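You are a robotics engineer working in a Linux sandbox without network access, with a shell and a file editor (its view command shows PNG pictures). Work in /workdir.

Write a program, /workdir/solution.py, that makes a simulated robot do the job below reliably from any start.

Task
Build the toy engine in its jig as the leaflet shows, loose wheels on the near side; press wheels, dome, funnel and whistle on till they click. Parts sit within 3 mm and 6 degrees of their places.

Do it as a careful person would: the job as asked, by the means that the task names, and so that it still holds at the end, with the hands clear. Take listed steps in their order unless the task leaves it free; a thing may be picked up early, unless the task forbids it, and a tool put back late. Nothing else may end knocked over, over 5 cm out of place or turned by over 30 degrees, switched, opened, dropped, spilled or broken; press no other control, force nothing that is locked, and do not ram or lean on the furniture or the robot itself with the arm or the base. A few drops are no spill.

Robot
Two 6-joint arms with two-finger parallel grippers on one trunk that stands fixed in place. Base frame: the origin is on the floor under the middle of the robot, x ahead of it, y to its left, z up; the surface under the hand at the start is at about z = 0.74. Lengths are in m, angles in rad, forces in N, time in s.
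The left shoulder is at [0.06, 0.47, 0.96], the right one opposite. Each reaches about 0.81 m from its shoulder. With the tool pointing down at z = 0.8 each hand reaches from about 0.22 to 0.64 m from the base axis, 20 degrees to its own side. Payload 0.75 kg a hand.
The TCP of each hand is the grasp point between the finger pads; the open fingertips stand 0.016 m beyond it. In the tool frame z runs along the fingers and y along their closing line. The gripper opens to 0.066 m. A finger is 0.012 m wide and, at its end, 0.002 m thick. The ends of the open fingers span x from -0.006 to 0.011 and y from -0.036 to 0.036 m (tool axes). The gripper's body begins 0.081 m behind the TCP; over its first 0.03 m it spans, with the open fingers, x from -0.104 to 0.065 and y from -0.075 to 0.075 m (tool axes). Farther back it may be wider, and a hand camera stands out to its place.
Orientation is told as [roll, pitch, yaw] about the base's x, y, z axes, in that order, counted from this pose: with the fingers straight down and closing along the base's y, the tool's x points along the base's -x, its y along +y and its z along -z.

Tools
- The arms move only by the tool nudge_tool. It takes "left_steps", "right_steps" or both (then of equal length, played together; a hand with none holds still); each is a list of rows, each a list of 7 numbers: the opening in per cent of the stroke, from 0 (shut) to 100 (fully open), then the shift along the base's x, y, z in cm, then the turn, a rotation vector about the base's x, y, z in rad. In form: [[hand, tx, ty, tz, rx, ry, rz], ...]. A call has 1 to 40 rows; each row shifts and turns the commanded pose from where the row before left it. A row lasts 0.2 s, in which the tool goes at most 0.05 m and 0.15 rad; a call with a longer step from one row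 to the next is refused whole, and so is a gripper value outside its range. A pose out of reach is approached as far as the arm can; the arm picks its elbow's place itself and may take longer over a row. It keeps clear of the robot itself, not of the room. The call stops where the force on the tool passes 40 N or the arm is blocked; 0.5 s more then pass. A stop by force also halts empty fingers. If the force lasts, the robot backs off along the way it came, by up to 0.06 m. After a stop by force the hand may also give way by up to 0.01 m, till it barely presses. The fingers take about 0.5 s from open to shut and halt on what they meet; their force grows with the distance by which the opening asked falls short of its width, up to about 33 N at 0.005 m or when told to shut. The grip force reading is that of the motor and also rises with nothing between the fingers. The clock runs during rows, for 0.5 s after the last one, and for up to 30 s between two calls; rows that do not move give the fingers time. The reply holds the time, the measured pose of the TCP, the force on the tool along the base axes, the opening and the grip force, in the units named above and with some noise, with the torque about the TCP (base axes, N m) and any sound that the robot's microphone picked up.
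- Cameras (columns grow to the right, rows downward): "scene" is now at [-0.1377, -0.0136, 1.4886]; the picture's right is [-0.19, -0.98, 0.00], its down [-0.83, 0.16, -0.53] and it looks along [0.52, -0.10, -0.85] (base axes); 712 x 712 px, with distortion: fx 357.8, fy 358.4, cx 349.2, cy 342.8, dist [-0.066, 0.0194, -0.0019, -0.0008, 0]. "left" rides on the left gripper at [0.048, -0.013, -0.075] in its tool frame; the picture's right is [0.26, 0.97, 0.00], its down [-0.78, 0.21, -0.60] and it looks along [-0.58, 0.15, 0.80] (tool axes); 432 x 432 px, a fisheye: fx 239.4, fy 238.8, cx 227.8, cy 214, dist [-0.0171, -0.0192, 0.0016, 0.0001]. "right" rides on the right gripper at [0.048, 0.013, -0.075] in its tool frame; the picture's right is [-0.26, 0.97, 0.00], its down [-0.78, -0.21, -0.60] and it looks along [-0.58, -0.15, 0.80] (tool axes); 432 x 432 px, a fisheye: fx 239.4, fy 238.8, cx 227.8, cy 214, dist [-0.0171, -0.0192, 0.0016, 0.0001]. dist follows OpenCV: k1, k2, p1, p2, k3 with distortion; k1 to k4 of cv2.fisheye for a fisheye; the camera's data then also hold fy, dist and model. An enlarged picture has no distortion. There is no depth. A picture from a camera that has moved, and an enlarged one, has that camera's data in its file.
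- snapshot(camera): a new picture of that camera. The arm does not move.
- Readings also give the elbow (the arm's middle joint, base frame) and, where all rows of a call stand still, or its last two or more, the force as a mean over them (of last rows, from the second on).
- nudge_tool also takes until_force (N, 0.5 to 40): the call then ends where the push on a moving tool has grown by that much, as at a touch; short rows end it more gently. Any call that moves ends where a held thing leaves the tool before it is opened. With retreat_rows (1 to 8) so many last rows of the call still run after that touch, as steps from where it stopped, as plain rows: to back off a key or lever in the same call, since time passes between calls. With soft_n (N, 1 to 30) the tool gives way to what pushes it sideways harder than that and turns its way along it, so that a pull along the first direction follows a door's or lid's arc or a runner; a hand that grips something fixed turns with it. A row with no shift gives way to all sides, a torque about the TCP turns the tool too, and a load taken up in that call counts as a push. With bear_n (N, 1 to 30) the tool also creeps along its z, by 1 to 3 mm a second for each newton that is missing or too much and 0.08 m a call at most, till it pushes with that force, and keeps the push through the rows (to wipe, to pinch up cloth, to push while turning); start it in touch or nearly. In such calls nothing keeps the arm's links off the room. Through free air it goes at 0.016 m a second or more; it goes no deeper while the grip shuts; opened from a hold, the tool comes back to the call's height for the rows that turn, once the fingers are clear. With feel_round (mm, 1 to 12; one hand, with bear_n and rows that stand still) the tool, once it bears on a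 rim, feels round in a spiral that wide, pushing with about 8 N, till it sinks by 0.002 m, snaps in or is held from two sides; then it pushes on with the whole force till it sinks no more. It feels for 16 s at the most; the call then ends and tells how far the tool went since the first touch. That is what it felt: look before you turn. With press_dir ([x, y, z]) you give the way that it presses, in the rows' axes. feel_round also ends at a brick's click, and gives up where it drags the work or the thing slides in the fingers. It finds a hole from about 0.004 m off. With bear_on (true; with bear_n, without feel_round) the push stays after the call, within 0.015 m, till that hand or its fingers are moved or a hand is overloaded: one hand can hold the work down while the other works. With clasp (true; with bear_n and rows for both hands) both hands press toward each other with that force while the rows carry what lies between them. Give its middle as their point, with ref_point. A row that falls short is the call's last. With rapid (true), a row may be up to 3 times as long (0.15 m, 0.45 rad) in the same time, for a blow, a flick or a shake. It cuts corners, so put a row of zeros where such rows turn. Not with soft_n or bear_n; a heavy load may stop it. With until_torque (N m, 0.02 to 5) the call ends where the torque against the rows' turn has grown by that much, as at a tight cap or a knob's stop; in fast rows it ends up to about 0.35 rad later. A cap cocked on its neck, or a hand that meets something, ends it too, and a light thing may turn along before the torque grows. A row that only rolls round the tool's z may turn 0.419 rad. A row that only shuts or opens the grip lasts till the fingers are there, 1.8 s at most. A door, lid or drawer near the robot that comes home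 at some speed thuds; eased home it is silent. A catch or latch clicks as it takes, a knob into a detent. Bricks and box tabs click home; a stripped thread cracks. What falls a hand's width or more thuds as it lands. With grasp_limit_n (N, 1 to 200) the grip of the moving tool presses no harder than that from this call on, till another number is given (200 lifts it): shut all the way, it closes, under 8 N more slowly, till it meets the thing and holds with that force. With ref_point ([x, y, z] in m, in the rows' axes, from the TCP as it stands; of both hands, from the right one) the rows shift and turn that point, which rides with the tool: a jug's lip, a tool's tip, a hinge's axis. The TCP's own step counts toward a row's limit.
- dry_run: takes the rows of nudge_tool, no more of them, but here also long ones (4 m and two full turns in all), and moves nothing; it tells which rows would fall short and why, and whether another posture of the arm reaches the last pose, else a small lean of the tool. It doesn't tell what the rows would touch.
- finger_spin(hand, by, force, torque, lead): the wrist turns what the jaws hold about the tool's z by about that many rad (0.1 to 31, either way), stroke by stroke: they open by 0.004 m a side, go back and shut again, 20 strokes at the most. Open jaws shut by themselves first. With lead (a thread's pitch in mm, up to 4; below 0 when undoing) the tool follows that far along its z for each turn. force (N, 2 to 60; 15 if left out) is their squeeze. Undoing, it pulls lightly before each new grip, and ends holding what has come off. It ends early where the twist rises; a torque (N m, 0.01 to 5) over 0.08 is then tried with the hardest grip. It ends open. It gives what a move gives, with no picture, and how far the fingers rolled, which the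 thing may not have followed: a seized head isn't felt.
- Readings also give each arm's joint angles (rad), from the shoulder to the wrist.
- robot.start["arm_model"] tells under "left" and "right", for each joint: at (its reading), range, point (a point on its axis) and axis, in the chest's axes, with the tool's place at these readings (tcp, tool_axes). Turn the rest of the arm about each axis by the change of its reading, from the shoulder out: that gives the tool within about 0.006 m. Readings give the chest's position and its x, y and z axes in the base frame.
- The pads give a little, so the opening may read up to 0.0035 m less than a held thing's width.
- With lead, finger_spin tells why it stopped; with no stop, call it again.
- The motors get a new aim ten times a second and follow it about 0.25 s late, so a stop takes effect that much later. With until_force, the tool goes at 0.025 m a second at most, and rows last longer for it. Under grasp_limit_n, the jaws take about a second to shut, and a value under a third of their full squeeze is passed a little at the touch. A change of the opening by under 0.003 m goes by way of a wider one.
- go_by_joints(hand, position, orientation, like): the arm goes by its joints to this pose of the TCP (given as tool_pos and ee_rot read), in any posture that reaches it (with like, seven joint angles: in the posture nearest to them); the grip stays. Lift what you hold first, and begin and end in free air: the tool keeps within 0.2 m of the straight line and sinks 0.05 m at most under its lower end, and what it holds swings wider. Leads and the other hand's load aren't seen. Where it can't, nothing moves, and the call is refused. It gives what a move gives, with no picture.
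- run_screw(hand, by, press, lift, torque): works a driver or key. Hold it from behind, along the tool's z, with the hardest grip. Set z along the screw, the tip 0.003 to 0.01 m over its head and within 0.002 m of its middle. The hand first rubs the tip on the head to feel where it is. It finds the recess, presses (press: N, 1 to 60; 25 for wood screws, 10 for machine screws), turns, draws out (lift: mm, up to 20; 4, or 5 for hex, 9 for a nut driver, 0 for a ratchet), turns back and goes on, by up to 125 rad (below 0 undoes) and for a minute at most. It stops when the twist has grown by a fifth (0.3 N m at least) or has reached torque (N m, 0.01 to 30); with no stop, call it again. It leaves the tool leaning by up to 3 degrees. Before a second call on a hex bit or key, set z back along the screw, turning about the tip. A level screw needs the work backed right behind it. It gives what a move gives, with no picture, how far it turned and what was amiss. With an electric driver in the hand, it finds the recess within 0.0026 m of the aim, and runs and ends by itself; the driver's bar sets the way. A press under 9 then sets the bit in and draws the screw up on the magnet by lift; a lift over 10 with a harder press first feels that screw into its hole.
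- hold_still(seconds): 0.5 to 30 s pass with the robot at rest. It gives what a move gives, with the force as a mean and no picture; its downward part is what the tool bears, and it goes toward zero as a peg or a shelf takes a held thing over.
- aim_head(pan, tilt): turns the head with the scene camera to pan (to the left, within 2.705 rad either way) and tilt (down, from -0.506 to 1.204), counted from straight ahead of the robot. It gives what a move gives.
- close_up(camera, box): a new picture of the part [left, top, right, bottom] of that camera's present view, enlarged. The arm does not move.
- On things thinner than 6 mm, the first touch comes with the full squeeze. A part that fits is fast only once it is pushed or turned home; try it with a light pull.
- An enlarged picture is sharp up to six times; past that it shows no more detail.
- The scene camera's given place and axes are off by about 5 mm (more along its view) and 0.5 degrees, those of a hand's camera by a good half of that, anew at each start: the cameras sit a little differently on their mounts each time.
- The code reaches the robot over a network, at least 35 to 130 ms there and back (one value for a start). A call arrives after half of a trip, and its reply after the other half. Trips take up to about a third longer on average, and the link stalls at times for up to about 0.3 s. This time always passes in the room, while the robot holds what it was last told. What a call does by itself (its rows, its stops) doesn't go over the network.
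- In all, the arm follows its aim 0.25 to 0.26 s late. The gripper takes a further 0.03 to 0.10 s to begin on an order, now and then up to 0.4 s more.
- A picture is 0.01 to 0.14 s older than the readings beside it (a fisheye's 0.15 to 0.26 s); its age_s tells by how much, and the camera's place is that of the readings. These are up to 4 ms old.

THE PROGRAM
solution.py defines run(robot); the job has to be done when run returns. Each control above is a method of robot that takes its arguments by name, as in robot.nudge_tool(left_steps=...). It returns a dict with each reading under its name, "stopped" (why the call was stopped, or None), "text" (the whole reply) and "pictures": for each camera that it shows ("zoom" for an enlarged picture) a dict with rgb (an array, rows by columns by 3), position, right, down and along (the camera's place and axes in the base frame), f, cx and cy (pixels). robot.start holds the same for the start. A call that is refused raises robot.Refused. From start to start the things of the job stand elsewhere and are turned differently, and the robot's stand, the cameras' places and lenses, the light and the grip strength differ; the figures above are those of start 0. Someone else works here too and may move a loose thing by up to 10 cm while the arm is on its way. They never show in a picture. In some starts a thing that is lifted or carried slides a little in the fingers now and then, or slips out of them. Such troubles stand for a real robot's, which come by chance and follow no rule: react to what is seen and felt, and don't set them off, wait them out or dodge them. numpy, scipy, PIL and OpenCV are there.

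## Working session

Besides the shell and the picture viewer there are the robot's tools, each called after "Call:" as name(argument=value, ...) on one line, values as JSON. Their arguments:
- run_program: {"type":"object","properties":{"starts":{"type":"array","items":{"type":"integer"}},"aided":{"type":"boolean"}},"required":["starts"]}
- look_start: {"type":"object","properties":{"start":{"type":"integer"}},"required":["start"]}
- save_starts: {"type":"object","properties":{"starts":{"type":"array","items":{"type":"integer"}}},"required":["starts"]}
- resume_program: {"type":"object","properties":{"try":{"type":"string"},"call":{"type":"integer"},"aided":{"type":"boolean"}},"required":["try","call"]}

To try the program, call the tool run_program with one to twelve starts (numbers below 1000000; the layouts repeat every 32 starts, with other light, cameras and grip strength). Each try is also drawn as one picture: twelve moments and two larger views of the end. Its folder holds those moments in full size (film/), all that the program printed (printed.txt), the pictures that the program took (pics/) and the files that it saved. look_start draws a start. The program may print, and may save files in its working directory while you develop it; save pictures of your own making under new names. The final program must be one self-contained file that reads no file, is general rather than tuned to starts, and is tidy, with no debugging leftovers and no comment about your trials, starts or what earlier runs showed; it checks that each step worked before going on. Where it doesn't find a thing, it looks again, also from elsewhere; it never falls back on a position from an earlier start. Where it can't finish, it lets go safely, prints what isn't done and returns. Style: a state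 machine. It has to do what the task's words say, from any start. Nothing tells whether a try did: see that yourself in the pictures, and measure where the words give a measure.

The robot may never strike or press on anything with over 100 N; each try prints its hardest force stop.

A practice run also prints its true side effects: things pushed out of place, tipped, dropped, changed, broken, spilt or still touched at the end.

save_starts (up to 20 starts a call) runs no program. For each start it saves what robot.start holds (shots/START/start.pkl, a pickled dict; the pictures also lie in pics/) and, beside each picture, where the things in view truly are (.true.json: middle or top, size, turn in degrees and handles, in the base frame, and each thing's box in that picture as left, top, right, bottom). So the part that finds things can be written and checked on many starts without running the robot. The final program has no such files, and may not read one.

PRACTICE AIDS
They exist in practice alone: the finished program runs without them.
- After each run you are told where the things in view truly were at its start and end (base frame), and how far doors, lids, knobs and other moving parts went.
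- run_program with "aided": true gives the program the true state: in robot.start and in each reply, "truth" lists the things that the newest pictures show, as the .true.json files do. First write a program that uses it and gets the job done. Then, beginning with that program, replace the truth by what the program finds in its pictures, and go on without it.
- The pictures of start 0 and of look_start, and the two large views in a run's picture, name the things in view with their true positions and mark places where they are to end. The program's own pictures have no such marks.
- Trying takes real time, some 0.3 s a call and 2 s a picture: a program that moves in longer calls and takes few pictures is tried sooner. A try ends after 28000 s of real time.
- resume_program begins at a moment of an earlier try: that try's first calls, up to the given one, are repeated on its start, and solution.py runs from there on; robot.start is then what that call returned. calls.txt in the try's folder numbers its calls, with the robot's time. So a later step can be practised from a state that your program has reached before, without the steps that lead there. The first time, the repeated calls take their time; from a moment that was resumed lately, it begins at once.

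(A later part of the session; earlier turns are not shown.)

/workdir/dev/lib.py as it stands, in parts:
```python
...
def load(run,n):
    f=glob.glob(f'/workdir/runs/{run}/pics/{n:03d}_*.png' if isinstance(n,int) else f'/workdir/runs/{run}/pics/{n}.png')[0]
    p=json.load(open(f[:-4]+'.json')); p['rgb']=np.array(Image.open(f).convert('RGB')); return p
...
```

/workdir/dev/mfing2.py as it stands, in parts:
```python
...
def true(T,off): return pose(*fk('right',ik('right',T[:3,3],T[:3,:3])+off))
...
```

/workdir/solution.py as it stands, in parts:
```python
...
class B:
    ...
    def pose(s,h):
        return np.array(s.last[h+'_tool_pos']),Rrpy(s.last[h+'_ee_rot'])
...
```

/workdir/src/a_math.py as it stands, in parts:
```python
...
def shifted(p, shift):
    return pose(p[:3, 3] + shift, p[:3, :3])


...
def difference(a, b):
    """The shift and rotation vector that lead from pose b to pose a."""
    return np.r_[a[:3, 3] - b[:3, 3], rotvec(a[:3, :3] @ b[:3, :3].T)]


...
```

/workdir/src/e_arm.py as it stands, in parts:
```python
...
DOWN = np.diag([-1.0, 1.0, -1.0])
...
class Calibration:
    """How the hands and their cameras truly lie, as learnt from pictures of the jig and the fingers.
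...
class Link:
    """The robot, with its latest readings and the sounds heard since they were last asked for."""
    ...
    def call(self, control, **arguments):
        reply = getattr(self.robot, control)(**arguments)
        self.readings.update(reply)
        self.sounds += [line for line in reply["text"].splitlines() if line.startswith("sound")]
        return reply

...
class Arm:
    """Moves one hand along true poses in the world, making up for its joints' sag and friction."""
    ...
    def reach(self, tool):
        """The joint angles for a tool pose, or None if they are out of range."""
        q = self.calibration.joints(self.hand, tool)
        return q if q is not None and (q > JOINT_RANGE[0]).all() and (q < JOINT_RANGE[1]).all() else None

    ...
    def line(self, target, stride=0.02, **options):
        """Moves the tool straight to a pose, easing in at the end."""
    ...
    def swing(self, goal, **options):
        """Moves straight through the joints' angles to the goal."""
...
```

```bash
cd /workdir && cat src/e_arm.py dev/lib.py dev/base0.py dev/mont.py
```

```text
# ----------------------------------------------------------------------------- arms

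SHOULDERS = {"left": np.array([0.06, 0.47, 0.96]), "right": np.array([0.06, -0.47, 0.96])}
UPPER_ARM, CRANK, FOREARM, HAND_LENGTH = np.hypot(0.3, 0.06), np.arctan2(0.06, 0.3), 0.3, 0.1997
JOINT_RANGE = np.array([(-1.75, 1.75), (-1.7, 1.19), (0.2, 3.0), (-2.2, 2.2), (0.2, 2.17), (-3.0, 3.0)]).T
DOWN = np.diag([-1.0, 1.0, -1.0])
CAMERA_MOUNTS = {hand: pose((0.0481, -side * 0.0127, -0.0745), rot(Z * -side * 0.2588) @ rot(Y * -0.6395) @ rot(Z * np.pi / 2)
                            @ rot(Z * 0)) for hand, side in zip(HANDS, (1, -1))}


def about_y(angle):
    c, s = np.cos(angle), np.sin(angle)
    return np.array([[c, 0, s], [0, 1, 0], [-s, 0, c]])


def about_z(angle):
    c, s = np.cos(angle), np.sin(angle)
    return np.array([[c, -s, 0], [s, c, 0], [0, 0, 1]])


def links(hand, q):
    """The tool's pose, and a point on each joint's axis with its direction."""
    waist = about_z(q[0])
    forearm = waist @ about_y(q[1] + q[2])
    rolled = forearm @ about_z(q[3])
    tool = rolled @ about_y(q[4]) @ about_z(q[5])
    shoulder = SHOULDERS[hand]
    elbow = shoulder + waist @ about_y(q[1] + CRANK)[:, 2] * UPPER_ARM
    wrist = elbow + forearm[:, 2] * FOREARM
    return (pose(wrist + tool[:, 2] * HAND_LENGTH, tool), np.array([shoulder, shoulder, elbow, elbow, wrist, wrist]),
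            np.array([Z, waist[:, 1], waist[:, 1], forearm[:, 2], rolled[:, 1], tool[:, 2]]))


def forward(hand, q):
    return links(hand, q)[0]


def inverse(hand, tool):
    """The joint angles for a tool pose, with the elbow up and the wrist unflipped; None out of reach."""
    wrist = tool[:3, 3] - tool[:3, 2] * HAND_LENGTH - SHOULDERS[hand]
    cosine = (wrist @ wrist - UPPER_ARM ** 2 - FOREARM ** 2) / (2 * UPPER_ARM * FOREARM)
    if abs(cosine) > 1:
        return None
    waist, bend = np.arctan2(wrist[1], wrist[0]), np.arccos(cosine)
    lean = np.arctan2(np.hypot(*wrist[:2]), wrist[2]) - np.arctan2(FOREARM * np.sin(bend), UPPER_ARM + FOREARM * cosine)
    m = (about_z(waist) @ about_y(lean + bend)).T @ tool[:3, :3]
    return np.array([waist, lean - CRANK, bend + CRANK, np.arctan2(m[1, 2], m[0, 2]),
                     np.arccos(np.clip(m[2, 2], -1, 1)), np.arctan2(m[2, 1], -m[2, 0])])


def sag_and_friction(hand, q):
    """How far each joint hangs past its aim, and how far it trails its aim when it turns."""
    tool, points, axes = links(hand, q)
    centres = np.array([(points[1] + points[2]) / 2, (points[2] + points[4]) / 2, points[4] + 0.08 * tool[:3, 2]])
    weights = np.array([[0, 0, 0], [7.8, 5.9, 8.8], [0, 5.9, 8.8], [0, 0, 8.8], [0, 0, 8.8], [0, 0, 0]])
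    torques = np.einsum("jm,jmk,jk->j", weights, np.cross(centres - points[:, None], -Z), axes)
    return (torques * (0, 2.8e-3, 2.4e-3, 10e-3, 10e-3, 0),
            np.array([3.5, 1.5, 7.0, 4.0, 4.5, 3.5]) * 1e-3 + np.abs(torques) * (0, 2.1e-3, 0, 0, 0, 0))


class Calibration:
    """How the hands and their cameras truly lie, as learnt from pictures of the jig and the fingers.

    The world is the frame in which the jig stands where the head camera put it. The unknowns are
    the robot's place in it and, for each arm, its foot, its joints' offsets and its camera's mount."""

    DOUBTS = np.r_[0.01, 0.01, 0.001, 0.001, 0.001, 0.01,
                   np.tile(np.r_[[0.001] * 6, 0.014, 0.012, 0.014, 0.04, 0.03, 0.03, 0.002, 0.002, 0.0035, [0.004] * 3], 2)]
    NOISE = np.diag([0.25 * MM] * 3 + [0.0012] * 3) ** 2

    def __init__(self, pivot):
        self.pivot, self.sightings, self.mounts = pivot, [], []
        self.errors, self.covariance = np.zeros(len(self.DOUBTS)), np.diag(self.DOUBTS ** 2)

    @staticmethod
    def columns(hand, group):
        first = 6 + 18 * HANDS.index(hand) + 6 * ("foot", "joints", "mount").index(group)
        return slice(first, first + 6)

    def base(self, hand):
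        return motion(self.errors[:6] + self.errors[self.columns(hand, "foot")], self.pivot)

    def mount(self, hand):
        return stepped(CAMERA_MOUNTS[hand], self.errors[self.columns(hand, "mount")])

    def tool(self, hand, q):
        return self.base(hand) @ forward(hand, q + self.errors[self.columns(hand, "joints")])

    def joints(self, hand, tool):
        q = inverse(hand, inv(self.base(hand)) @ tool)
        return None if q is None else q - self.errors[self.columns(hand, "joints")]

    def camera(self, hand, q):
        """The camera's pose, and how it shifts and turns with each unknown."""
        tool, points, axes = links(hand, q + self.errors[self.columns(hand, "joints")])
        camera, turn = tool @ self.mount(hand), tool[:3, :3]
        slopes = np.zeros((6, len(self.errors)))
        slopes[:, :6] = np.eye(6)
        slopes[:3, 3:6] = np.cross(np.eye(3), camera[:3, 3] - self.pivot).T
        slopes[:, self.columns(hand, "foot")] = slopes[:, :6]
        slopes[:, self.columns(hand, "joints")] = np.c_[np.cross(axes, camera[:3, 3] - points), axes].T
        slopes[:, self.columns(hand, "mount")] = np.kron(np.eye(2), turn)
        return self.base(hand) @ camera, slopes

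    def camera_doubt(self, hand, q):
        slopes = self.camera(hand, q)[1]
        return slopes @ self.covariance @ slopes.T + self.NOISE

    def add_sighting(self, hand, q, camera, covariance):
        self.sightings.append((hand, q, camera, np.linalg.inv(covariance + self.NOISE)))
        self.solve()

    def add_mount(self, hand, mount, covariance):
        self.mounts.append((hand, mount, np.linalg.inv(covariance + self.NOISE * 2)))
        self.solve()

    def solve(self):
        """Least squares over all that was seen; what disagrees with the rest counts for less."""
        for attempt in range(3):
            rows = []
            for hand, q, seen, trust in self.sightings:
                camera, slopes = self.camera(hand, q)
                rows.append((slopes, difference(seen, camera), trust))
            for hand, seen, trust in self.mounts:
                rows.append((np.eye(len(self.errors))[self.columns(hand, "mount")], difference(seen, self.mount(hand)), trust))
            information = np.diag(self.DOUBTS ** -2.0)
            pull = -information @ self.errors
            for slopes, miss, trust in rows:
                extra = slopes @ self.covariance @ slopes.T
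                weight = 1 / (1 + miss @ np.linalg.solve(np.linalg.inv(trust) + extra, miss) / 30)
                information = information + weight * slopes.T @ trust @ slopes
                pull = pull + weight * slopes.T @ trust @ miss
            self.errors = self.errors + np.linalg.solve(information, pull)
        self.covariance = np.linalg.inv(information)


class Link:
    """The robot, with its latest readings and the sounds heard since they were last asked for."""

    def __init__(self, robot):
        self.robot, self.readings, self.sounds = robot, dict(robot.start), []

    def call(self, control, **arguments):
        reply = getattr(self.robot, control)(**arguments)
        self.readings.update(reply)
        self.sounds += [line for line in reply["text"].splitlines() if line.startswith("sound")]
        return reply

    def heard(self, word):
        sounds, self.sounds = self.sounds, []
        return any(word in sound for sound in sounds)


class Arm:
    """Moves one hand along true poses in the world, making up for its joints' sag and friction."""

    def __init__(self, link, hand, calibration):
        self.link, self.hand, self.calibration = link, hand, calibration
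        self.opening = FULL_GAP
        self.sides = np.zeros(6)
        self.aim = self.q - sag_and_friction(hand, self.q)[0]
        self.wiggle = 0.0

    @property
    def q(self):
        roll, pitch, yaw = self.link.readings[self.hand + "_ee_rot"]
        turn = about_z(yaw) @ about_y(pitch) @ rot(X * roll) @ DOWN
        return inverse(self.hand, pose(self.link.readings[self.hand + "_tool_pos"], turn))

    @property
    def tool(self):
        return self.calibration.tool(self.hand, self.q)

    @property
    def gap(self):
        return self.link.readings[self.hand + "_finger_gap"]

    def reach(self, tool):
        """The joint angles for a tool pose, or None if they are out of range."""
        q = self.calibration.joints(self.hand, tool)
        return q if q is not None and (q > JOINT_RANGE[0]).all() and (q < JOINT_RANGE[1]).all() else None

    def send(self, aims, **options):
        """Plays one row for each aim. Tells whether all of them ran."""
        poses = [forward(self.hand, aim) for aim in [self.aim] + list(aims)]
        rows = [[100 * float(self.opening) / FULL_GAP] + (difference(b, a) * (100, 100, 100, 1, 1, 1)).tolist()
                for a, b in zip(poses, poses[1:])]
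        for first in range(0, len(rows), 40):
            if self.link.call("nudge_tool", **{self.hand + "_steps": rows[first:first + 40]}, **options)["stopped"]:
                self.sides = np.zeros(6)
                self.aim = self.q - sag_and_friction(self.hand, self.q)[0]
                return False
        self.aim = aims[-1]
        return True

    def follow(self, path, free=True, rest=0):
        """Goes through the joint angles of a path, a row each. In free air it learns how far the joints trail."""
        start, before = self.q, self.sides
        aims, reached, sides = [], start, self.sides
        for q in path:
            turning = np.abs(q - reached) > 0.0007
            sides = np.where(turning, np.sign(q - reached), sides)
            reached = np.where(turning, q, reached)
            sag, friction = sag_and_friction(self.hand, reached)
            aims.append(np.where(reached == start, self.aim, reached - sag + sides * friction))
        self.sides = sides
        if self.wiggle:
            aims[-1:] = [aims[-1] + np.eye(6)[5] * self.wiggle * -(sides[5] or 1), aims[-1]]
        if not self.send(aims + aims[-1:] * rest):
            return False
        if free:
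            short = reached - self.q
            self.aim = self.aim - np.where(short * sides > 0, short, short / 2) * (reached != start)
        return True

    def line(self, target, stride=0.02, **options):
        """Moves the tool straight to a pose, easing in at the end."""
        start = self.tool
        step = difference(target, start)
        count = int(np.ceil(max(norm(step[:3]) / stride, norm(step[3:]) / 0.08, 1e-6)))
        shares = np.arange(1, count + 1) / count if count < 3 else np.r_[np.arange(1, count), count - 0.4, count - 0.1, count] / count
        path = [self.calibration.joints(self.hand, stepped(start, step * share)) for share in shares]
        return all(q is not None for q in path) and self.follow(path, **options)

    def swing(self, goal, **options):
        """Moves straight through the joints' angles to the goal."""
        start = self.q
        poses = [forward(self.hand, start + (goal - start) * share) for share in np.linspace(0, 1, 21)]
        steps = np.array([difference(b, a) for a, b in zip(poses, poses[1:])])
        rows = np.r_[0, np.cumsum(np.maximum(np.linalg.norm(steps[:, :3], axis=1) / 0.036, np.linalg.norm(steps[:, 3:], axis=1) / 0.11))]
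        marks = np.r_[0.4, np.arange(1.2, rows[-1] - 1.0, 1.0), rows[-1] - np.array([1.0, 0.4, 0.1, 0])]
        shares = np.interp(np.unique(marks.clip(0, rows[-1])), rows, np.linspace(0, 1, 21))
        return self.follow([start + (goal - start) * share for share in shares], **options)

    def set_gap(self, opening, **options):
        self.opening = float(np.clip(opening, 0, FULL_GAP))
        return self.send([self.aim] * 3, **options)


import os; os.environ['OMP_NUM_THREADS']='1'; os.environ['OPENBLAS_NUM_THREADS']='1'
import glob,json,pickle,time,sys
from PIL import Image
for _f in sorted(glob.glob('/workdir/src/*.py')): exec(compile(open(_f).read(),_f,'exec'))
np.set_printoptions(precision=2,suppress=True,linewidth=170)
def load(run,n):
    f=glob.glob(f'/workdir/runs/{run}/pics/{n:03d}_*.png' if isinstance(n,int) else f'/workdir/runs/{run}/pics/{n}.png')[0]
    p=json.load(open(f[:-4]+'.json')); p['rgb']=np.array(Image.open(f).convert('RGB')); return p
def names_of(run): return [f.split('/')[-1][:-4] for f in sorted(glob.glob(f'/workdir/runs/{run}/pics/*.png'))]
def tile(ims,cols,out='/workdir/tmp/m.png'):
    while len(ims)%cols: ims=ims+[ims[0]*0]
    Image.fromarray(np.vstack([np.hstack(ims[i:i+cols]) for i in range(0,len(ims),cols)])).save(out)
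def dots(im,uv,col,s=1,r=12):
    for u,w in uv: cv2.circle(im,(int(((u+.5)*s-.5)*16),int(((w+.5)*s-.5)*16)),r,col,-1,cv2.LINE_AA,4)
import numpy as np, pickle, time, os
from scipy.spatial.transform import Rotation as Rot
R0=np.diag([-1.,1.,-1.])
def Rrpy(rpy): return Rot.from_euler('xyz',rpy).as_matrix()@R0
def Rv(v): return Rot.from_rotvec(v).as_matrix()
def Rz(a): return Rv([0,0,a])
class B:
    def __init__(s,robot):
        s.r=robot; s.last=robot.start; s.log=[]; s.grip={'left':100,'right':100}
        s.cmd={h:s.pose(h) for h in ('left','right')}
    def pose(s,h):
        return np.array(s.last[h+'_tool_pos']),Rrpy(s.last[h+'_ee_rot'])
    def rec(s,r,tag=''):
        if 'left_tool_pos' in r: s.last=r
        s.log.append(dict(tag=tag,t=time.time(),cmd={h:(p.copy(),R.copy()) for h,(p,R) in s.cmd.items()},r={k:v for k,v in r.items() if k not in('pictures',)}))
        return r
    def rows(s,h,p,R,step=0.04,rstep=0.12,n=1):
        p0,Ra=s.cmd[h]; d=np.array(p)-p0; w=Rot.from_matrix(R@Ra.T).as_rotvec()
        n=max(n,int(np.ceil(max(np.linalg.norm(d)/step,np.linalg.norm(w)/rstep))))
        return [[s.grip[h],*(d/n*100),*(w/n)] for _ in range(n)]
    def send(s,h,rows,tag='',**kw):
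        rows=[[float(v) for v in q] for q in rows]
        for i in range(0,len(rows),40):
            part=rows[i:i+40]
            r=s.r.nudge_tool(**{h+'_steps':part},**kw)
            p,R=s.cmd[h]
            for q in part: p=p+np.array(q[1:4])/100; R=Rv(q[4:7])@R
            s.cmd[h]=(p,R); s.rec(r,tag)
            if r['stopped']: print('STOPPED',tag,r['stopped']); break
        return r
    def go(s,h,p,R=None,tag='',step=0.04,rstep=0.12,n=1,still=0,**kw):
        if R is None: R=s.cmd[h][1]
        return s.send(h,s.rows(h,p,R,step,rstep,n)+[[s.grip[h],0,0,0,0,0,0]]*still,tag,**kw)
    def hand(s,h,g,n=3,**kw):
        s.grip[h]=g; return s.send(h,[[g,0,0,0,0,0,0]]*n,'grip',**kw)
    def err(s,h):
        p,R=s.pose(h); return (p-s.cmd[h][0])*1000,np.degrees(Rot.from_matrix(R@s.cmd[h][1].T).as_rotvec())
    def show(s,h,tag=''):
        e,w=s.err(h); l=s.last
        print(tag,h,'t',l['clock'],'p',l[h+'_tool_pos'],'e',np.round(e,1),np.round(w,2),'F',l[h+'_force'],'gap',l[h+'_finger_gap'],l[h+'_gripper_force'])
    def snap(s,c): return s.rec(s.r.snapshot(camera=c),'snap')['pictures'][c]
    def zoom(s,c,box): return s.rec(s.r.close_up(camera=c,box=[int(v) for v in box]),'zoom')['pictures']['zoom']
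    def save(s): pickle.dump(s.log,open('log.pkl','wb'))
def proj(p,P):
    d=np.asarray(P)-np.array(p['position']); x=d@p['right']; y=d@p['down']; z=d@p['along']
    if p.get('model')=='fisheye':
        r=np.hypot(x,y); th=np.arctan2(r,z); k=p['dist']; t=th*(1+k[0]*th**2+k[1]*th**4+k[2]*th**6+k[3]*th**8)/np.maximum(r,1e-9)
        return np.stack([p['f']*x*t+p['cx'],p['fy']*y*t+p['cy']],-1)
    a,b=x/z,y/z
    if 'dist' not in p: return np.stack([p['f']*a+p['cx'],p.get('fy',p['f'])*b+p['cy']],-1)
    k1,k2,p1,p2,k3=p['dist']; r2=a*a+b*b; s=1+k1*r2+k2*r2*r2
    return np.stack([p['f']*(a*s+2*p1*a*b+p2*(r2+2*a*a))+p['cx'],p['fy']*(b*s+p1*(r2+2*b*b)+2*p2*a*b)+p['cy']],-1)
def boxat(p,P,half):
    u,v=proj(p,P); n=p['rgb'].shape[0]
    u=np.clip(u,half,n-half); v=np.clip(v,half,n-half)
    return [u-half,v-half,u+half,v+half]
def Ry(a): return Rv([0,a,0])
def Rx(a): return Rv([a,0,0])
SH={'left':np.array([0.06,0.47,0.96]),'right':np.array([0.06,-0.47,0.96])}
SG={'left':np.array([-1,1,1,-1,1,-1.]),'right':np.ones(6)}
L1=np.hypot(0.3,0.06); A1=np.arctan2(0.06,0.3); L2=0.3; L3=0.1997
def fk(h,q):
    q=np.asarray(q)*SG[h]; W=Rz(q[0]); F=W@Ry(q[1]+q[2]); R=F@Rz(q[3])@Ry(q[4])@Rz(q[5])
    return SH[h]+W@Ry(q[1]+A1)[:,2]*L1+F[:,2]*L2+R[:,2]*L3,R
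def ik(h,p,R,flip=False):
    w=np.asarray(p)-R[:,2]*L3-SH[h]; q1=np.arctan2(w[1],w[0]); r=np.hypot(w[0],w[1]); d=np.linalg.norm(w)
    c=(d*d-L1*L1-L2*L2)/(2*L1*L2)
    if abs(c)>1: return None
    e=np.arccos(c); s=np.arctan2(r,w[2])-np.arctan2(L2*np.sin(e),L1+L2*c)
    M=(Rz(q1)@Ry(s+e)).T@R
    q5=np.arccos(np.clip(M[2,2],-1,1)); q4=np.arctan2(M[1,2],M[0,2]); q6=np.arctan2(M[2,1],-M[2,0])
    return np.array([q1,s-A1,e+A1,q4,q5,q6])*SG[h]
def q6(r,h): return np.array(r[h+'_joint angles'])[[0,1,3,4,5,6]]
import sys,glob
from PIL import Image, ImageDraw
def mont(files,cols,size,out='/workdir/tmp/m.png'):
    rows=(len(files)+cols-1)//cols
    W=Image.new('RGB',(cols*size,rows*size))
    for i,f in enumerate(files):
        im=Image.open(f).convert('RGB'); s=size/max(im.size); im=im.resize((int(im.size[0]*s),int(im.size[1]*s)),Image.LANCZOS)
        ImageDraw.Draw(im).text((3,3),f.split('/')[-1][:-4],fill=(255,0,255))
        W.paste(im,((i%cols)*size,(i//cols)*size))
    W.save(out)
if __name__=='__main__':
    cols,size,d=int(sys.argv[1]),int(sys.argv[2]),sys.argv[3]
    fs=[]
    for a in sys.argv[4:]:
        if a.isdigit(): fs+=sorted(glob.glob(f'{d}/pics/{int(a):03d}_*.png'))
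        else: fs+=sorted(glob.glob(f'{d}/{a}'))
    mont(fs,cols,size)
```

View /workdir/start0/pics/000_scene.png

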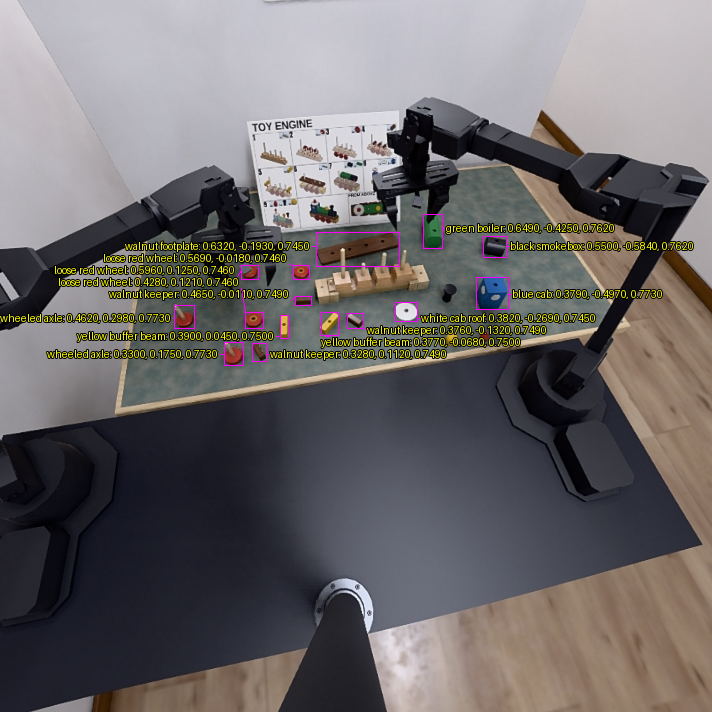

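```bash
cd /workdir && cat dev/e3.py dev/fitjig.py dev/mfing4.py; ls runs/002_start0/pics runs/006_start1/pics; python3 -c "
import json
d=json.load(open('shots/0/pics/000_scene.true.json'))
print(type(d), d.keys() if isinstance(d,dict) else len(d))
for t in (d['things'] if isinstance(d,dict) else d): print(t)
"
```

```text
def run(robot):
    b=B(robot); rs=np.random.RandomState(1)
    b.go('left',[0.25,0.55,1.12],R0); b.go('right',[0.25,-0.55,1.12],R0)
    s=b.snap('scene')
    pan=robot.start['head pan, tilt'][0]; yc=pan*0.7
    for x in (0.62,0.36):
        for y in (0.36,0,-0.36): b.zoom('scene',boxat(s,[x,y+yc,0.75],s['f']*(0.24 if x>.5 else 0.29)))
    b.zoom('scene',boxat(s,[0.48,yc,0.79],s['f']*0.22))
    for h,k in (('right',-1),('left',1)):
        n=0
        while n<16:
            p=np.array([rs.uniform(.3,.52),yc+k*rs.uniform(-.08,.25),rs.uniform(.94,.98)])
            t=rs.uniform(0,0.75); az=rs.uniform(-1,1)+np.arctan2(p[1]-k*.47,p[0]-.06)
            R=Rv(np.array([np.sin(az),-np.cos(az),0])*t)@Rz(rs.uniform(-1.6,1.6)-k*.6)@R0
            q=ik(h,p,R)
            if q is None or q[2]<0.5 or abs(q[3])>1.6 or q[4]<0.4 or q[4]>2.0 or abs(q[5])>2.5: continue
            c=p+R@[.048,0,-.075]; d=np.array([.48,yc,.78])-c
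            if (R@[-.58,0,.8])@d/np.linalg.norm(d)<0.75: continue
            n+=1
            b.go(h,p,R,still=2); b.snap(h)
        b.go(h,[0.25,k*0.55,1.12],R0)
    if abs(pan+0.194)<0.01 or abs(pan-0.028)<0.01:
        for p0,R in (([0.45,-0.2,0.95],R0),([0.45,0.0,0.95],Rx(0.6)@Rz(1.57)@R0)):
            b.go('right',p0,R,still=3,tag='fr')
            for ax in range(3):
                for d in [1]*8+[-1]*16+[1]*14: b.go('right',b.cmd['right'][0]+np.eye(3)[ax]*d*.001,tag='fr')
            for i in range(6): b.rec(robot.hold_still(seconds=2),'fr')
            for i in range(30): b.go('right',p0+rs.randn(3)*.01,Rv(rs.randn(3)*.03)@R,tag='fr')
    b.save()
import os; os.environ['OMP_NUM_THREADS']='1'; os.environ['OPENBLAS_NUM_THREADS']='1'
src=open('/workdir/dev/mjig.py').read().split("if __name__")[0]; exec(src)
exec(open('/workdir/src/d_vision.py').read())
import time
JIG=build(par)
def finger(k,gap=66):
    r=lambda z,x0,x1,t:np.array([(x0,gap/2,z),(x1,gap/2,z),(x1,gap/2+t,z),(x0,gap/2+t,z)])*[1,k,1]
    return Shape().solid([r(16,-4,6,3),r(-55,-24,28,26)])
FING=[finger(1),finger(-1)]
MOUNT={'left':pose([.048,-.013,-.075],np.c_[[.26,.97,0],[-.78,.21,-.6],[-.58,.15,.8]]),'right':pose([.048,.013,-.075],np.c_[[-.26,.97,0],[-.78,-.21,-.6],[-.58,-.15,.8]])}
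for h in MOUNT: U,_,V=np.linalg.svd(MOUNT[h][:3,:3]); MOUNT[h][:3,:3]=U@V
def matpts(c): 
    g=np.stack(np.meshgrid(np.arange(-.2,.2,.01),np.arange(-.5,.5,.01),[0]),-1).reshape(-1,3); return g+[c[0],c[1],.74]
def odraw(v,rgb,m,size=432):
    o=Outline(v,m.bodies,m.hiders,m.motion); uv=v.project(apply(m.motion,o.points)); s=size/rgb.shape[0]
    im=cv2.resize(rgb,None,fx=s,fy=s,interpolation=cv2.INTER_CUBIC)
    for (u,w),r in zip(uv,o.rim): cv2.circle(im,(int(((u+.5)*s-.5)*16),int(((w+.5)*s-.5)*16)),12,(0,255,0) if r else (0,128,255),-1,cv2.LINE_AA,4)
    cv2.putText(im,f'{m.score:.2f} {m.count}',(5,20),0,.6,(255,0,255),2); return im
def tile(ims,cols,out='/workdir/tmp/m.png'):
    while len(ims)%cols: ims=ims+[ims[0]*0]
    Image.fromarray(np.vstack([np.hstack(ims[i:i+cols]) for i in range(0,len(ims),cols)])).save(out)
if __name__=='__main__':
  out={}; ims=[]
  for st in (0,1,2,5,8,10):
    run=f'006_start{st}'; names=[f.split('/')[-1][:-4] for f in sorted(glob.glob(f'/workdir/runs/{run}/pics/*.png'))][3:]
    p=load(run,names[0]); v=View(p); yc=np.arctan2(p['along'][1],p['along'][0])*.7; v.balance(matpts([.48,yc]))
    J=pose([.48,yc,.74]); m=Match([v],[Body(JIG,J,'wood')],[],J[:3,3],spread_of([.05,.05,0],[0,0,.03])); J=m.motion@J
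    p=load(run,names[7]); v=View(p); v.balance(matpts([.48,yc])); m=Match([v],[Body(JIG,J,'wood')],[],J[:3,3],spread_of([.004,.004,.001],[.005,.005,.02])); J=m.motion@J
    print(st,J[:3,3]*1e3,rotvec(J[:3,:3])/DEG,m.score); out[st]=dict(J=J,views=[],scene=names[7]); t0=time.time()
    for i,n in enumerate(names[8:]):
        p=load(run,n); v=View(p); v.balance(matpts(J[:3,3])); h=n.split('_')[1]; tool=v.pose@inv(MOUNT[h])
        m=Match([v],[Body(JIG,J,'wood')],[Body(f,tool,'black') for f in FING],tool[:3,3],spread_of(.006,.04))
        out[st]['views'].append((n,inv(m.motion)@v.pose,m.score,m.count,m.covariance))
        if st in (1,5) and i%4==0: ims.append(odraw(v,p['rgb'],m))
    print(np.array([x[2] for x in out[st]['views']]),time.time()-t0)
  tile(ims,4); pickle.dump(out,open('/workdir/tmp/jigfits.pkl','wb'))
exec(open("/workdir/dev/kin2.py").read().split("print('meas sd'")[0])
par3=pickle.load(open('/workdir/tmp/fing3.pkl','rb'))[0]
exec("def finger"+open('/workdir/dev/mfing.py').read().split("def finger")[1].split("par=dict")[0]); O=lambda p:type('o',(),p)
FS=build(65.9)(par3); rows=[]
for k,ds in D.items():
    st,h=k; A=[design(h,d,['off','world','mount']) for d in ds]; W=[np.linalg.inv(d['cov']+np.diag([.0002]*3+[.001]*3)**2) for d in ds]
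    H=np.diag(1/A[0][1]**2)+sum(a[0].T@w@a[0] for a,w in zip(A,W)); x=np.linalg.solve(H,sum(a[0].T@w@obs(h,d) for a,w,d in zip(A,W,ds)))
    names=[n for n,*_ in out[st]['views'] if n.split('_')[1]==h][::4]; vs=[]
    for n in names:
        p=load(f'006_start{st}',n); v=View(p); v.balance(matpts(out[st]['J'][:3,3])); v.pose=MEAN[h].copy(); vs.append(v)
    m=Match(vs,[Body(FS,np.eye(4),'black')],[],MEAN[h][:3,3],spread_of(.004,.006))
    cam=inv(m.motion)@MEAN[h]; d=difference(cam,MEAN[h]); rows.append(np.r_[d[:3]*1e3,d[3:]*1e3,x[12:18]*1e3])
    print(k,round(m.score,2),'fing',d*1e3,'kin',x[12:18]*1e3,'sd',np.sqrt(np.diag(m.covariance))*1e3)
rows=np.array(rows); print(rows.mean(0),rows.std(0)); print((rows[:,:6]-rows[:,6:]).mean(0),(rows[:,:6]-rows[:,6:]).std(0))
runs/002_start0/pics:
000_left.json
000_left.png
000_right.json
000_right.png
000_scene.json
000_scene.png
002_scene.json
002_scene.png
003_zoom.json
003_zoom.png
004_zoom.json
004_zoom.png
005_zoom.json
005_zoom.png
006_zoom.json
006_zoom.png
007_zoom.json
007_zoom.png
008_zoom.json
008_zoom.png

runs/006_start1/pics:
000_left.json
000_left.png
000_right.json
000_right.png
000_scene.json
000_scene.png
004_scene.json
004_scene.png
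005_zoom.json
005_zoom.png
006_zoom.json
006_zoom.png
007_zoom.json
007_zoom.png
008_zoom.json
008_zoom.png
009_zoom.json
009_zoom.png
010_zoom.json
010_zoom.png
011_zoom.json
011_zoom.png
014_right.json
014_right.png
016_right.json
016_right.png
019_right.json
019_right.png
021_right.json
021_right.png
024_right.json
024_right.png
026_right.json
026_right.png
029_right.json
029_right.png
031_right.json
031_right.png
034_right.json
034_right.png
036_right.json
036_right.png
038_right.json
038_right.png
041_right.json
041_right.png
043_right.json
043_right.png
046_right.json
046_right.png
048_right.json
048_right.png
051_right.json
051_right.png
055_left.json
055_left.png
057_left.json
057_left.png
060_left.json
060_left.png
062_left.json
062_left.png
065_left.json
065_left.png
067_left.json
067_left.png
070_left.json
070_left.png
072_left.json
072_left.png
075_left.json
075_left.png
077_left.json
077_left.png
080_left.json
080_left.png
082_left.json
082_left.png
085_left.json
085_left.png
087_left.json
087_left.png
090_left.json
090_left.png
092_left.json
092_left.png
<class 'dict'> dict_keys(['time_s', 'things'])
{'name': 'wheeled axle', 'centre': [0.33, 0.175, 0.773], 'size': [0.044, 0.044, 0.066], 'yaw': 126.0, 'tilt': 0, 'foot_top_z': [0.74, 0.806], 'box': [224, 342, 243, 365]}
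{'name': 'walnut keeper', 'centre': [0.328, 0.112, 0.749], 'size': [0.015, 0.04, 0.019], 'yaw': 113.0, 'tilt': 0, 'foot_top_z': [0.74, 0.759], 'box': [252, 343, 266, 361]}
{'name': 'wheeled axle', 'centre': [0.679, 0.133, 0.773], 'size': [0.044, 0.044, 0.066], 'yaw': 136.0, 'tilt': 0, 'foot_top_z': [0.74, 0.806]}
{'name': 'walnut keeper', 'centre': [0.465, -0.011, 0.749], 'size': [0.015, 0.04, 0.019], 'yaw': -7.0, 'tilt': 0, 'foot_top_z': [0.74, 0.759], 'box': [295, 296, 311, 305]}
{'name': 'wheeled axle', 'centre': [0.462, 0.298, 0.773], 'size': [0.044, 0.044, 0.066], 'yaw': -92.0, 'tilt': 0, 'foot_top_z': [0.74, 0.806], 'box': [174, 305, 194, 328]}
{'name': 'walnut keeper', 'centre': [0.376, -0.132, 0.749], 'size': [0.015, 0.04, 0.019], 'yaw': 131.0, 'tilt': 0, 'foot_top_z': [0.74, 0.759], 'box': [347, 313, 363, 328]}
{'name': 'yellow buffer beam', 'centre': [0.377, -0.068, 0.75], 'size': [0.016, 0.058, 0.02], 'yaw': 43.0, 'tilt': 0, 'foot_top_z': [0.74, 0.76], 'box': [321, 312, 338, 335]}
{'name': 'yellow buffer beam', 'centre': [0.39, 0.045, 0.75], 'size': [0.016, 0.058, 0.02], 'yaw': 83.0, 'tilt': 0, 'foot_top_z': [0.74, 0.76], 'box': [280, 315, 288, 338]}
{'name': 'walnut footplate', 'centre': [0.632, -0.193, 0.745], 'size': [0.24, 0.058, 0.01], 'yaw': -82.0, 'tilt': 0, 'foot_top_z': [0.74, 0.75], 'box': [316, 232, 399, 266]}
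{'name': 'green boiler', 'centre': [0.649, -0.425, 0.762], 'size': [0.102, 0.05, 0.044], 'yaw': 168.0, 'tilt': 0, 'foot_top_z': [0.74, 0.784], 'box': [423, 214, 442, 248]}
{'name': 'black smokebox', 'centre': [0.55, -0.584, 0.762], 'size': [0.052, 0.05, 0.044], 'yaw': 65.0, 'tilt': 0, 'foot_top_z': [0.74, 0.784], 'box': [483, 236, 506, 257]}
{'name': 'blue cab', 'centre': [0.379, -0.497, 0.773], 'size': [0.052, 0.052, 0.066], 'yaw': 81.0, 'tilt': 0, 'foot_top_z': [0.74, 0.806], 'box': [476, 277, 508, 309]}
{'name': 'white cab roof', 'centre': [0.382, -0.269, 0.745], 'size': [0.058, 0.055, 0.01], 'yaw': 114.0, 'tilt': 0, 'foot_top_z': [0.74, 0.75], 'box': [395, 302, 417, 321]}
{'name': 'loose red wheel', 'centre': [0.569, -0.018, 0.746], 'size': [0.044, 0.042, 0.012], 'yaw': 91.0, 'tilt': 0, 'foot_top_z': [0.74, 0.752], 'box': [293, 265, 309, 279]}
{'name': 'loose red wheel', 'centre': [0.428, 0.121, 0.746], 'size': [0.044, 0.042, 0.012], 'yaw': 128.0, 'tilt': 0, 'foot_top_z': [0.74, 0.752], 'box': [245, 312, 263, 328]}
{'name': 'loose red wheel', 'centre': [0.596, 0.125, 0.746], 'size': [0.044, 0.042, 0.012], 'yaw': -84.0, 'tilt': 0, 'foot_top_z': [0.74, 0.752], 'box': [241, 265, 258, 279]}
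```

```bash
cd /workdir && python3 dev/mont.py 2 640 runs/002_start0 3 4 5 6 && python3 - <<'E'
from PIL import Image
print(Image.open('/workdir/tmp/m.png').size)
E
```

```text
(1280, 1280)
```

View /workdir/tmp/m.png

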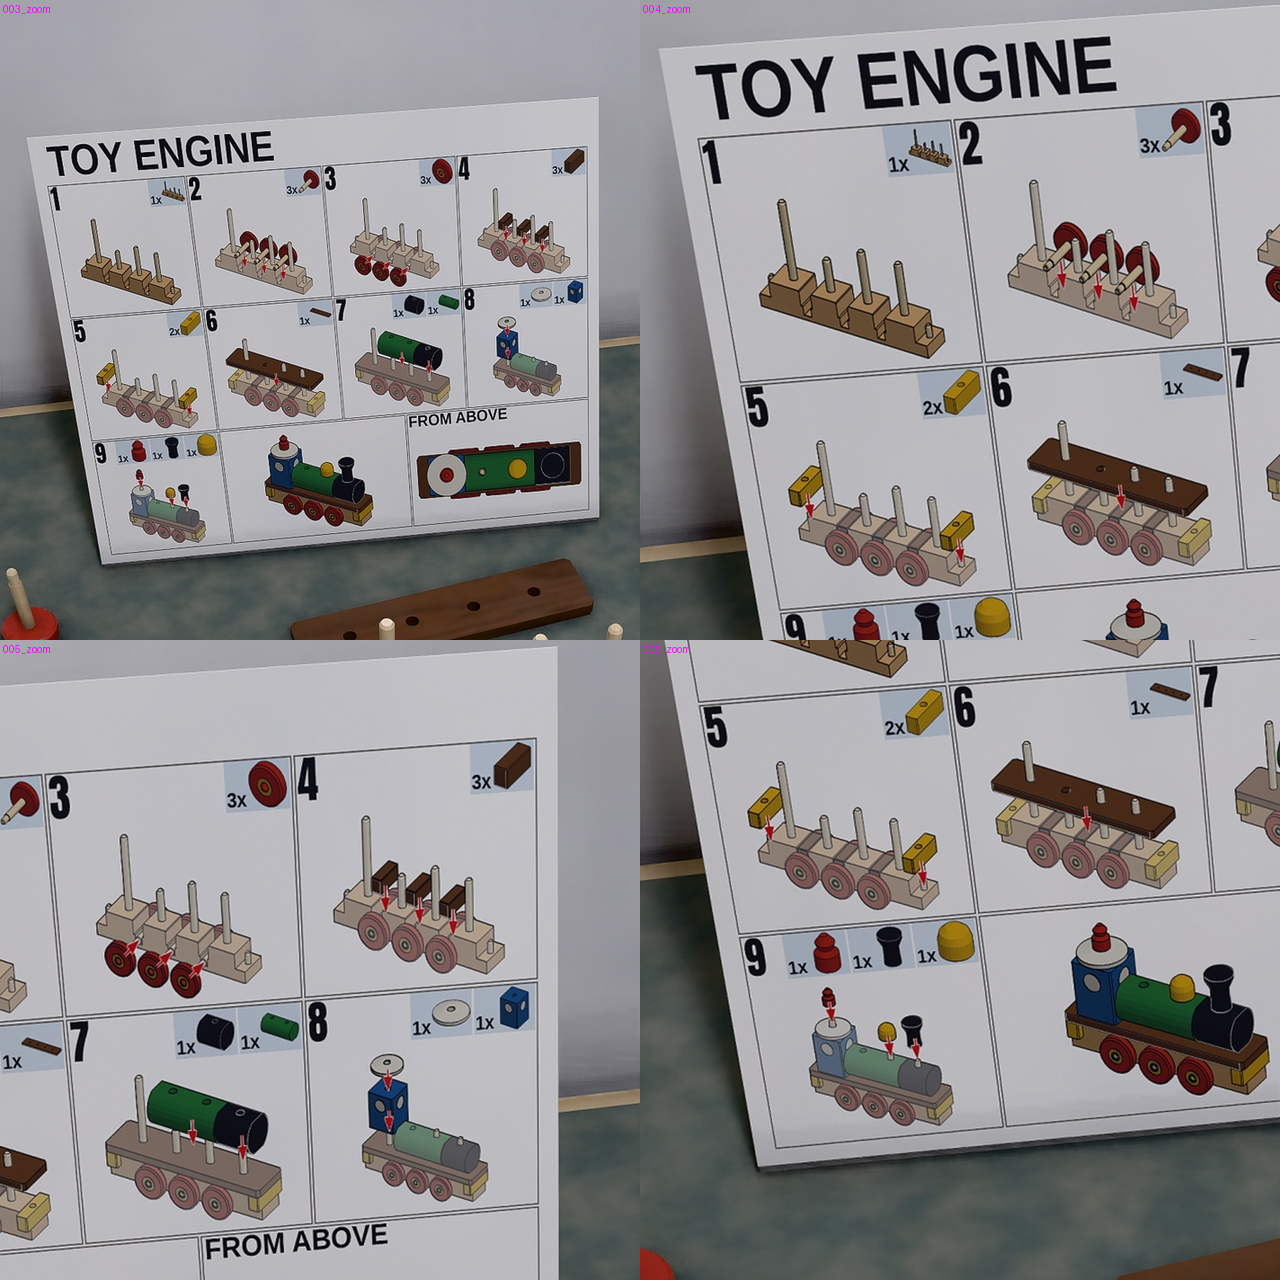

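```bash
cd /workdir && python3 - <<'E'
import re
s=open('src/e_arm.py').read()
s=s.replace("""rot(Z * -side * 0.2588) @ rot(Y * -0.6395) @ rot(Z * np.pi / 2)
                            @ rot(Z * 0)) for hand, side in zip(HANDS, (1, -1))}""","""rot(Z * -side * 0.2588) @ rot(Y * -0.6395) @ rot(Z * np.pi / 2))
                 for hand, side in zip(HANDS, (1, -1))}""")
open('src/e_arm.py','w').write(s)
E
cat > dev/build.py <<'E'
import sys,glob
s=''.join(open(f).read() for f in sorted(glob.glob('/workdir/src/*.py')))
for f in sys.argv[1:]: s+='\n'+open('/workdir/dev/'+f).read()
open('/workdir/solution.py','w').write(s.rstrip('\n')+'\n')
compile(s,'solution.py','exec'); print(len(s.splitlines()),'lines')
E
cat > dev/e5.py <<'E'
import pickle
np.set_printoptions(precision=2,suppress=True,linewidth=170)
def run(robot):
    link=Link(robot); cal=Calibration(np.array([.48,0,.78])); arms={h:Arm(link,h,cal) for h in HANDS}
    print(robot.start['text'][:1500] if 'text' in robot.start else None)
    rs=np.random.RandomState(0); out=open('o.txt','w')
    P=lambda *a: print(*a,file=out,flush=True)
    for h,k in (('left',1),('right',-1)):
        a=arms[h]; T=pose([.25,k*.55,1.12],DOWN); a.swing(a.reach(T)); P(h,difference(a.tool,T)*1e3)
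    a=arms['right']
    for wig in (0,0.012):
        a.wiggle=wig
        for i in range(4):
            while True:
                T=pose([rs.uniform(.35,.55),rs.uniform(-.3,0),.99],rot(np.r_[rs.randn(2)*.3,0])@rot(Z*rs.uniform(-1.5,1.5))@DOWN)
                if a.reach(T) is not None and a.reach(shifted(T,-Z*.06)) is not None: break
            a.swing(a.reach(T)); P('wig',wig,'swing',difference(a.tool,T)*1e3, a.q)
            for j in range(4):
                a.line(T); P('   settle',difference(a.tool,T)*1e3)
            for j in range(1,7):
                G=shifted(T,-Z*.003*j); a.line(G); P('   down',difference(a.tool,G)*1e3)
            G=shifted(T,-Z*.06); a.line(G,0.008); P('   long',difference(a.tool,G)*1e3)
            link.call('hold_still',seconds=1); P('   still',difference(a.tool,G)*1e3)
    print(link.readings['text'])
E
python3 dev/build.py e5.py
```

```text
877 lines
```

Call:
run_program(starts=[0], aided=true)

```text
start 0: the program ran to its end; ended at 143 s after 106 calls; force stops 0; side effects: none; picture: runs/008_start0/film.png
truly, at the start (base frame, m): wheeled axle middle [0.33, 0.175, 0.773], turned 126.0 degrees; walnut keeper middle [0.328, 0.112, 0.749], turned 113.0 degrees; wheeled axle middle [0.679, 0.133, 0.773], turned 136.0 degrees; walnut keeper middle [0.465, -0.011, 0.749], turned -7.0 degrees; wheeled axle middle [0.462, 0.298, 0.773], turned -92.0 degrees; walnut keeper middle [0.376, -0.132, 0.749], turned 131.0 degrees; yellow buffer beam middle [0.377, -0.068, 0.75], turned 43.0 degrees; yellow buffer beam middle [0.39, 0.045, 0.75], turned 83.0 degrees; walnut footplate middle [0.632, -0.193, 0.745], turned -82.0 degrees; green boiler middle [0.649, -0.425, 0.762], turned 168.0 degrees;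 black smokebox middle [0.55, -0.584, 0.762], turned 65.0 degrees; blue cab middle [0.379, -0.497, 0.773], turned 81.0 degrees; white cab roof middle [0.382, -0.269, 0.745], turned 114.0 degrees; loose red wheel middle [0.569, -0.018, 0.746], turned 91.0 degrees; loose red wheel middle [0.428, 0.121, 0.746], turned 128.0 degrees; loose red wheel middle [0.596, 0.125, 0.746], turned -84.0 degrees
truly, at the end (base frame, m): wheeled axle middle [0.33, 0.175, 0.773], turned 126.0 degrees; walnut keeper middle [0.328, 0.112, 0.749], turned 113.0 degrees; wheeled axle middle [0.679, 0.133, 0.773], turned 136.0 degrees; walnut keeper middle [0.465, -0.011, 0.749], turned -7.0 degrees; wheeled axle middle [0.462, 0.298, 0.773], turned -92.0 degrees; walnut keeper middle [0.376, -0.132, 0.749], turned 131.0 degrees; yellow buffer beam middle [0.377, -0.068, 0.75], turned 43.0 degrees; yellow buffer beam middle [0.39, 0.045, 0.75], turned 83.0 degrees; walnut footplate middle [0.632, -0.193, 0.745], turned -82.0 degrees; green boiler middle [0.649, -0.425, 0.762], turned 168.0 degrees; black smokebox middle [0.55, -0.584, 0.762], turned 65.0 degrees; blue cab middle [0.379, -0.497, 0.773], turned 81.0 degrees; white cab roof middle [0.382, -0.269, 0.745], turned 114.0 degrees; loose red wheel middle [0.569, -0.018, 0.746], turned 91.0 degrees; loose red wheel middle [0.428, 0.121, 0.746], turned 128.0 degrees; loose red wheel middle [0.596, 0.125, 0.746], turned -84.0 degrees
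clock: 0.0
left_tool_pos: [0.3426, 0.0831, 0.9853]
left_ee_rot: [0.014, 0.011, -0.005]
left_force: [0.0, -0.4, 0.0]
left_ft_torque: [0.01, -0.01, 0.01]
left_finger_gap: 0.0657
left_gripper_force: 0.0
left_joint angles: [0.939, 0.445, 0.0, 1.192, 0.0, 1.522, 0.935]
left_elbow: [0.1698, 0.3221, 1.206]
right_tool_pos: [0.4084, -0.2514, 1.02]
right_ee_rot: [-0.005, 0.014, 0.004]
right_force: [-1.0, -0.4, 0.2]
right_ft_torque: [0.0, -0.06, 0.01]
right_finger_gap: 0.0659
right_gripper_force: 0.0
right_joint angles: [0.56, 0.19, 0.0, 1.459, 0.003, 1.506, 0.555]
right_elbow: [0.1596, -0.4094, 1.244]
chest position: [0.0, 0.0001, 0.96]
chest axes: [[1.0, -0.0002, 0.0], [0.0002, 1.0, 0.0], [0.0, 0.0, 1.0]]
head pan, tilt: [-0.194, 1.016]
clock: 143.4
left_tool_pos: [0.2472, 0.5484, 1.116]
left_ee_rot: [0.001, 0.005, 0.002]
left_force: [-0.5, -0.1, -0.9]
left_mean force: [0.06, -0.07, 0.0]
left_ft_torque: [0.03, 0.0, -0.01]
left_finger_gap: 0.0657
left_gripper_force: 0.0
left_joint angles: [-0.394, -0.492, 0.0, 1.85, -0.003, 1.787, -0.394]
left_elbow: [-0.0232, 0.4358, 1.2496]
right_tool_pos: [0.5146, -0.2733, 0.9267]
right_ee_rot: [0.127, 0.028, 1.435]
right_force: [-1.9, -0.5, 2.1]
right_mean force: [-1.48, -0.42, 1.28]
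right_ft_torque: [-0.08, 0.05, 0.05]
right_finger_gap: 0.0659
right_gripper_force: 0.1
right_joint angles: [0.393, 0.623, 0.0, 1.096, 0.04, 1.548, -1.045]
right_elbow: [0.2656, -0.3828, 1.1682]
chest position: [0.0, 0.0001, 0.96]
chest axes: [[1.0, 0.0, 0.0], [0.0, 1.0, 0.0], [0.0, 0.0, 1.0]]
head pan, tilt: [-0.194, 1.016]
```

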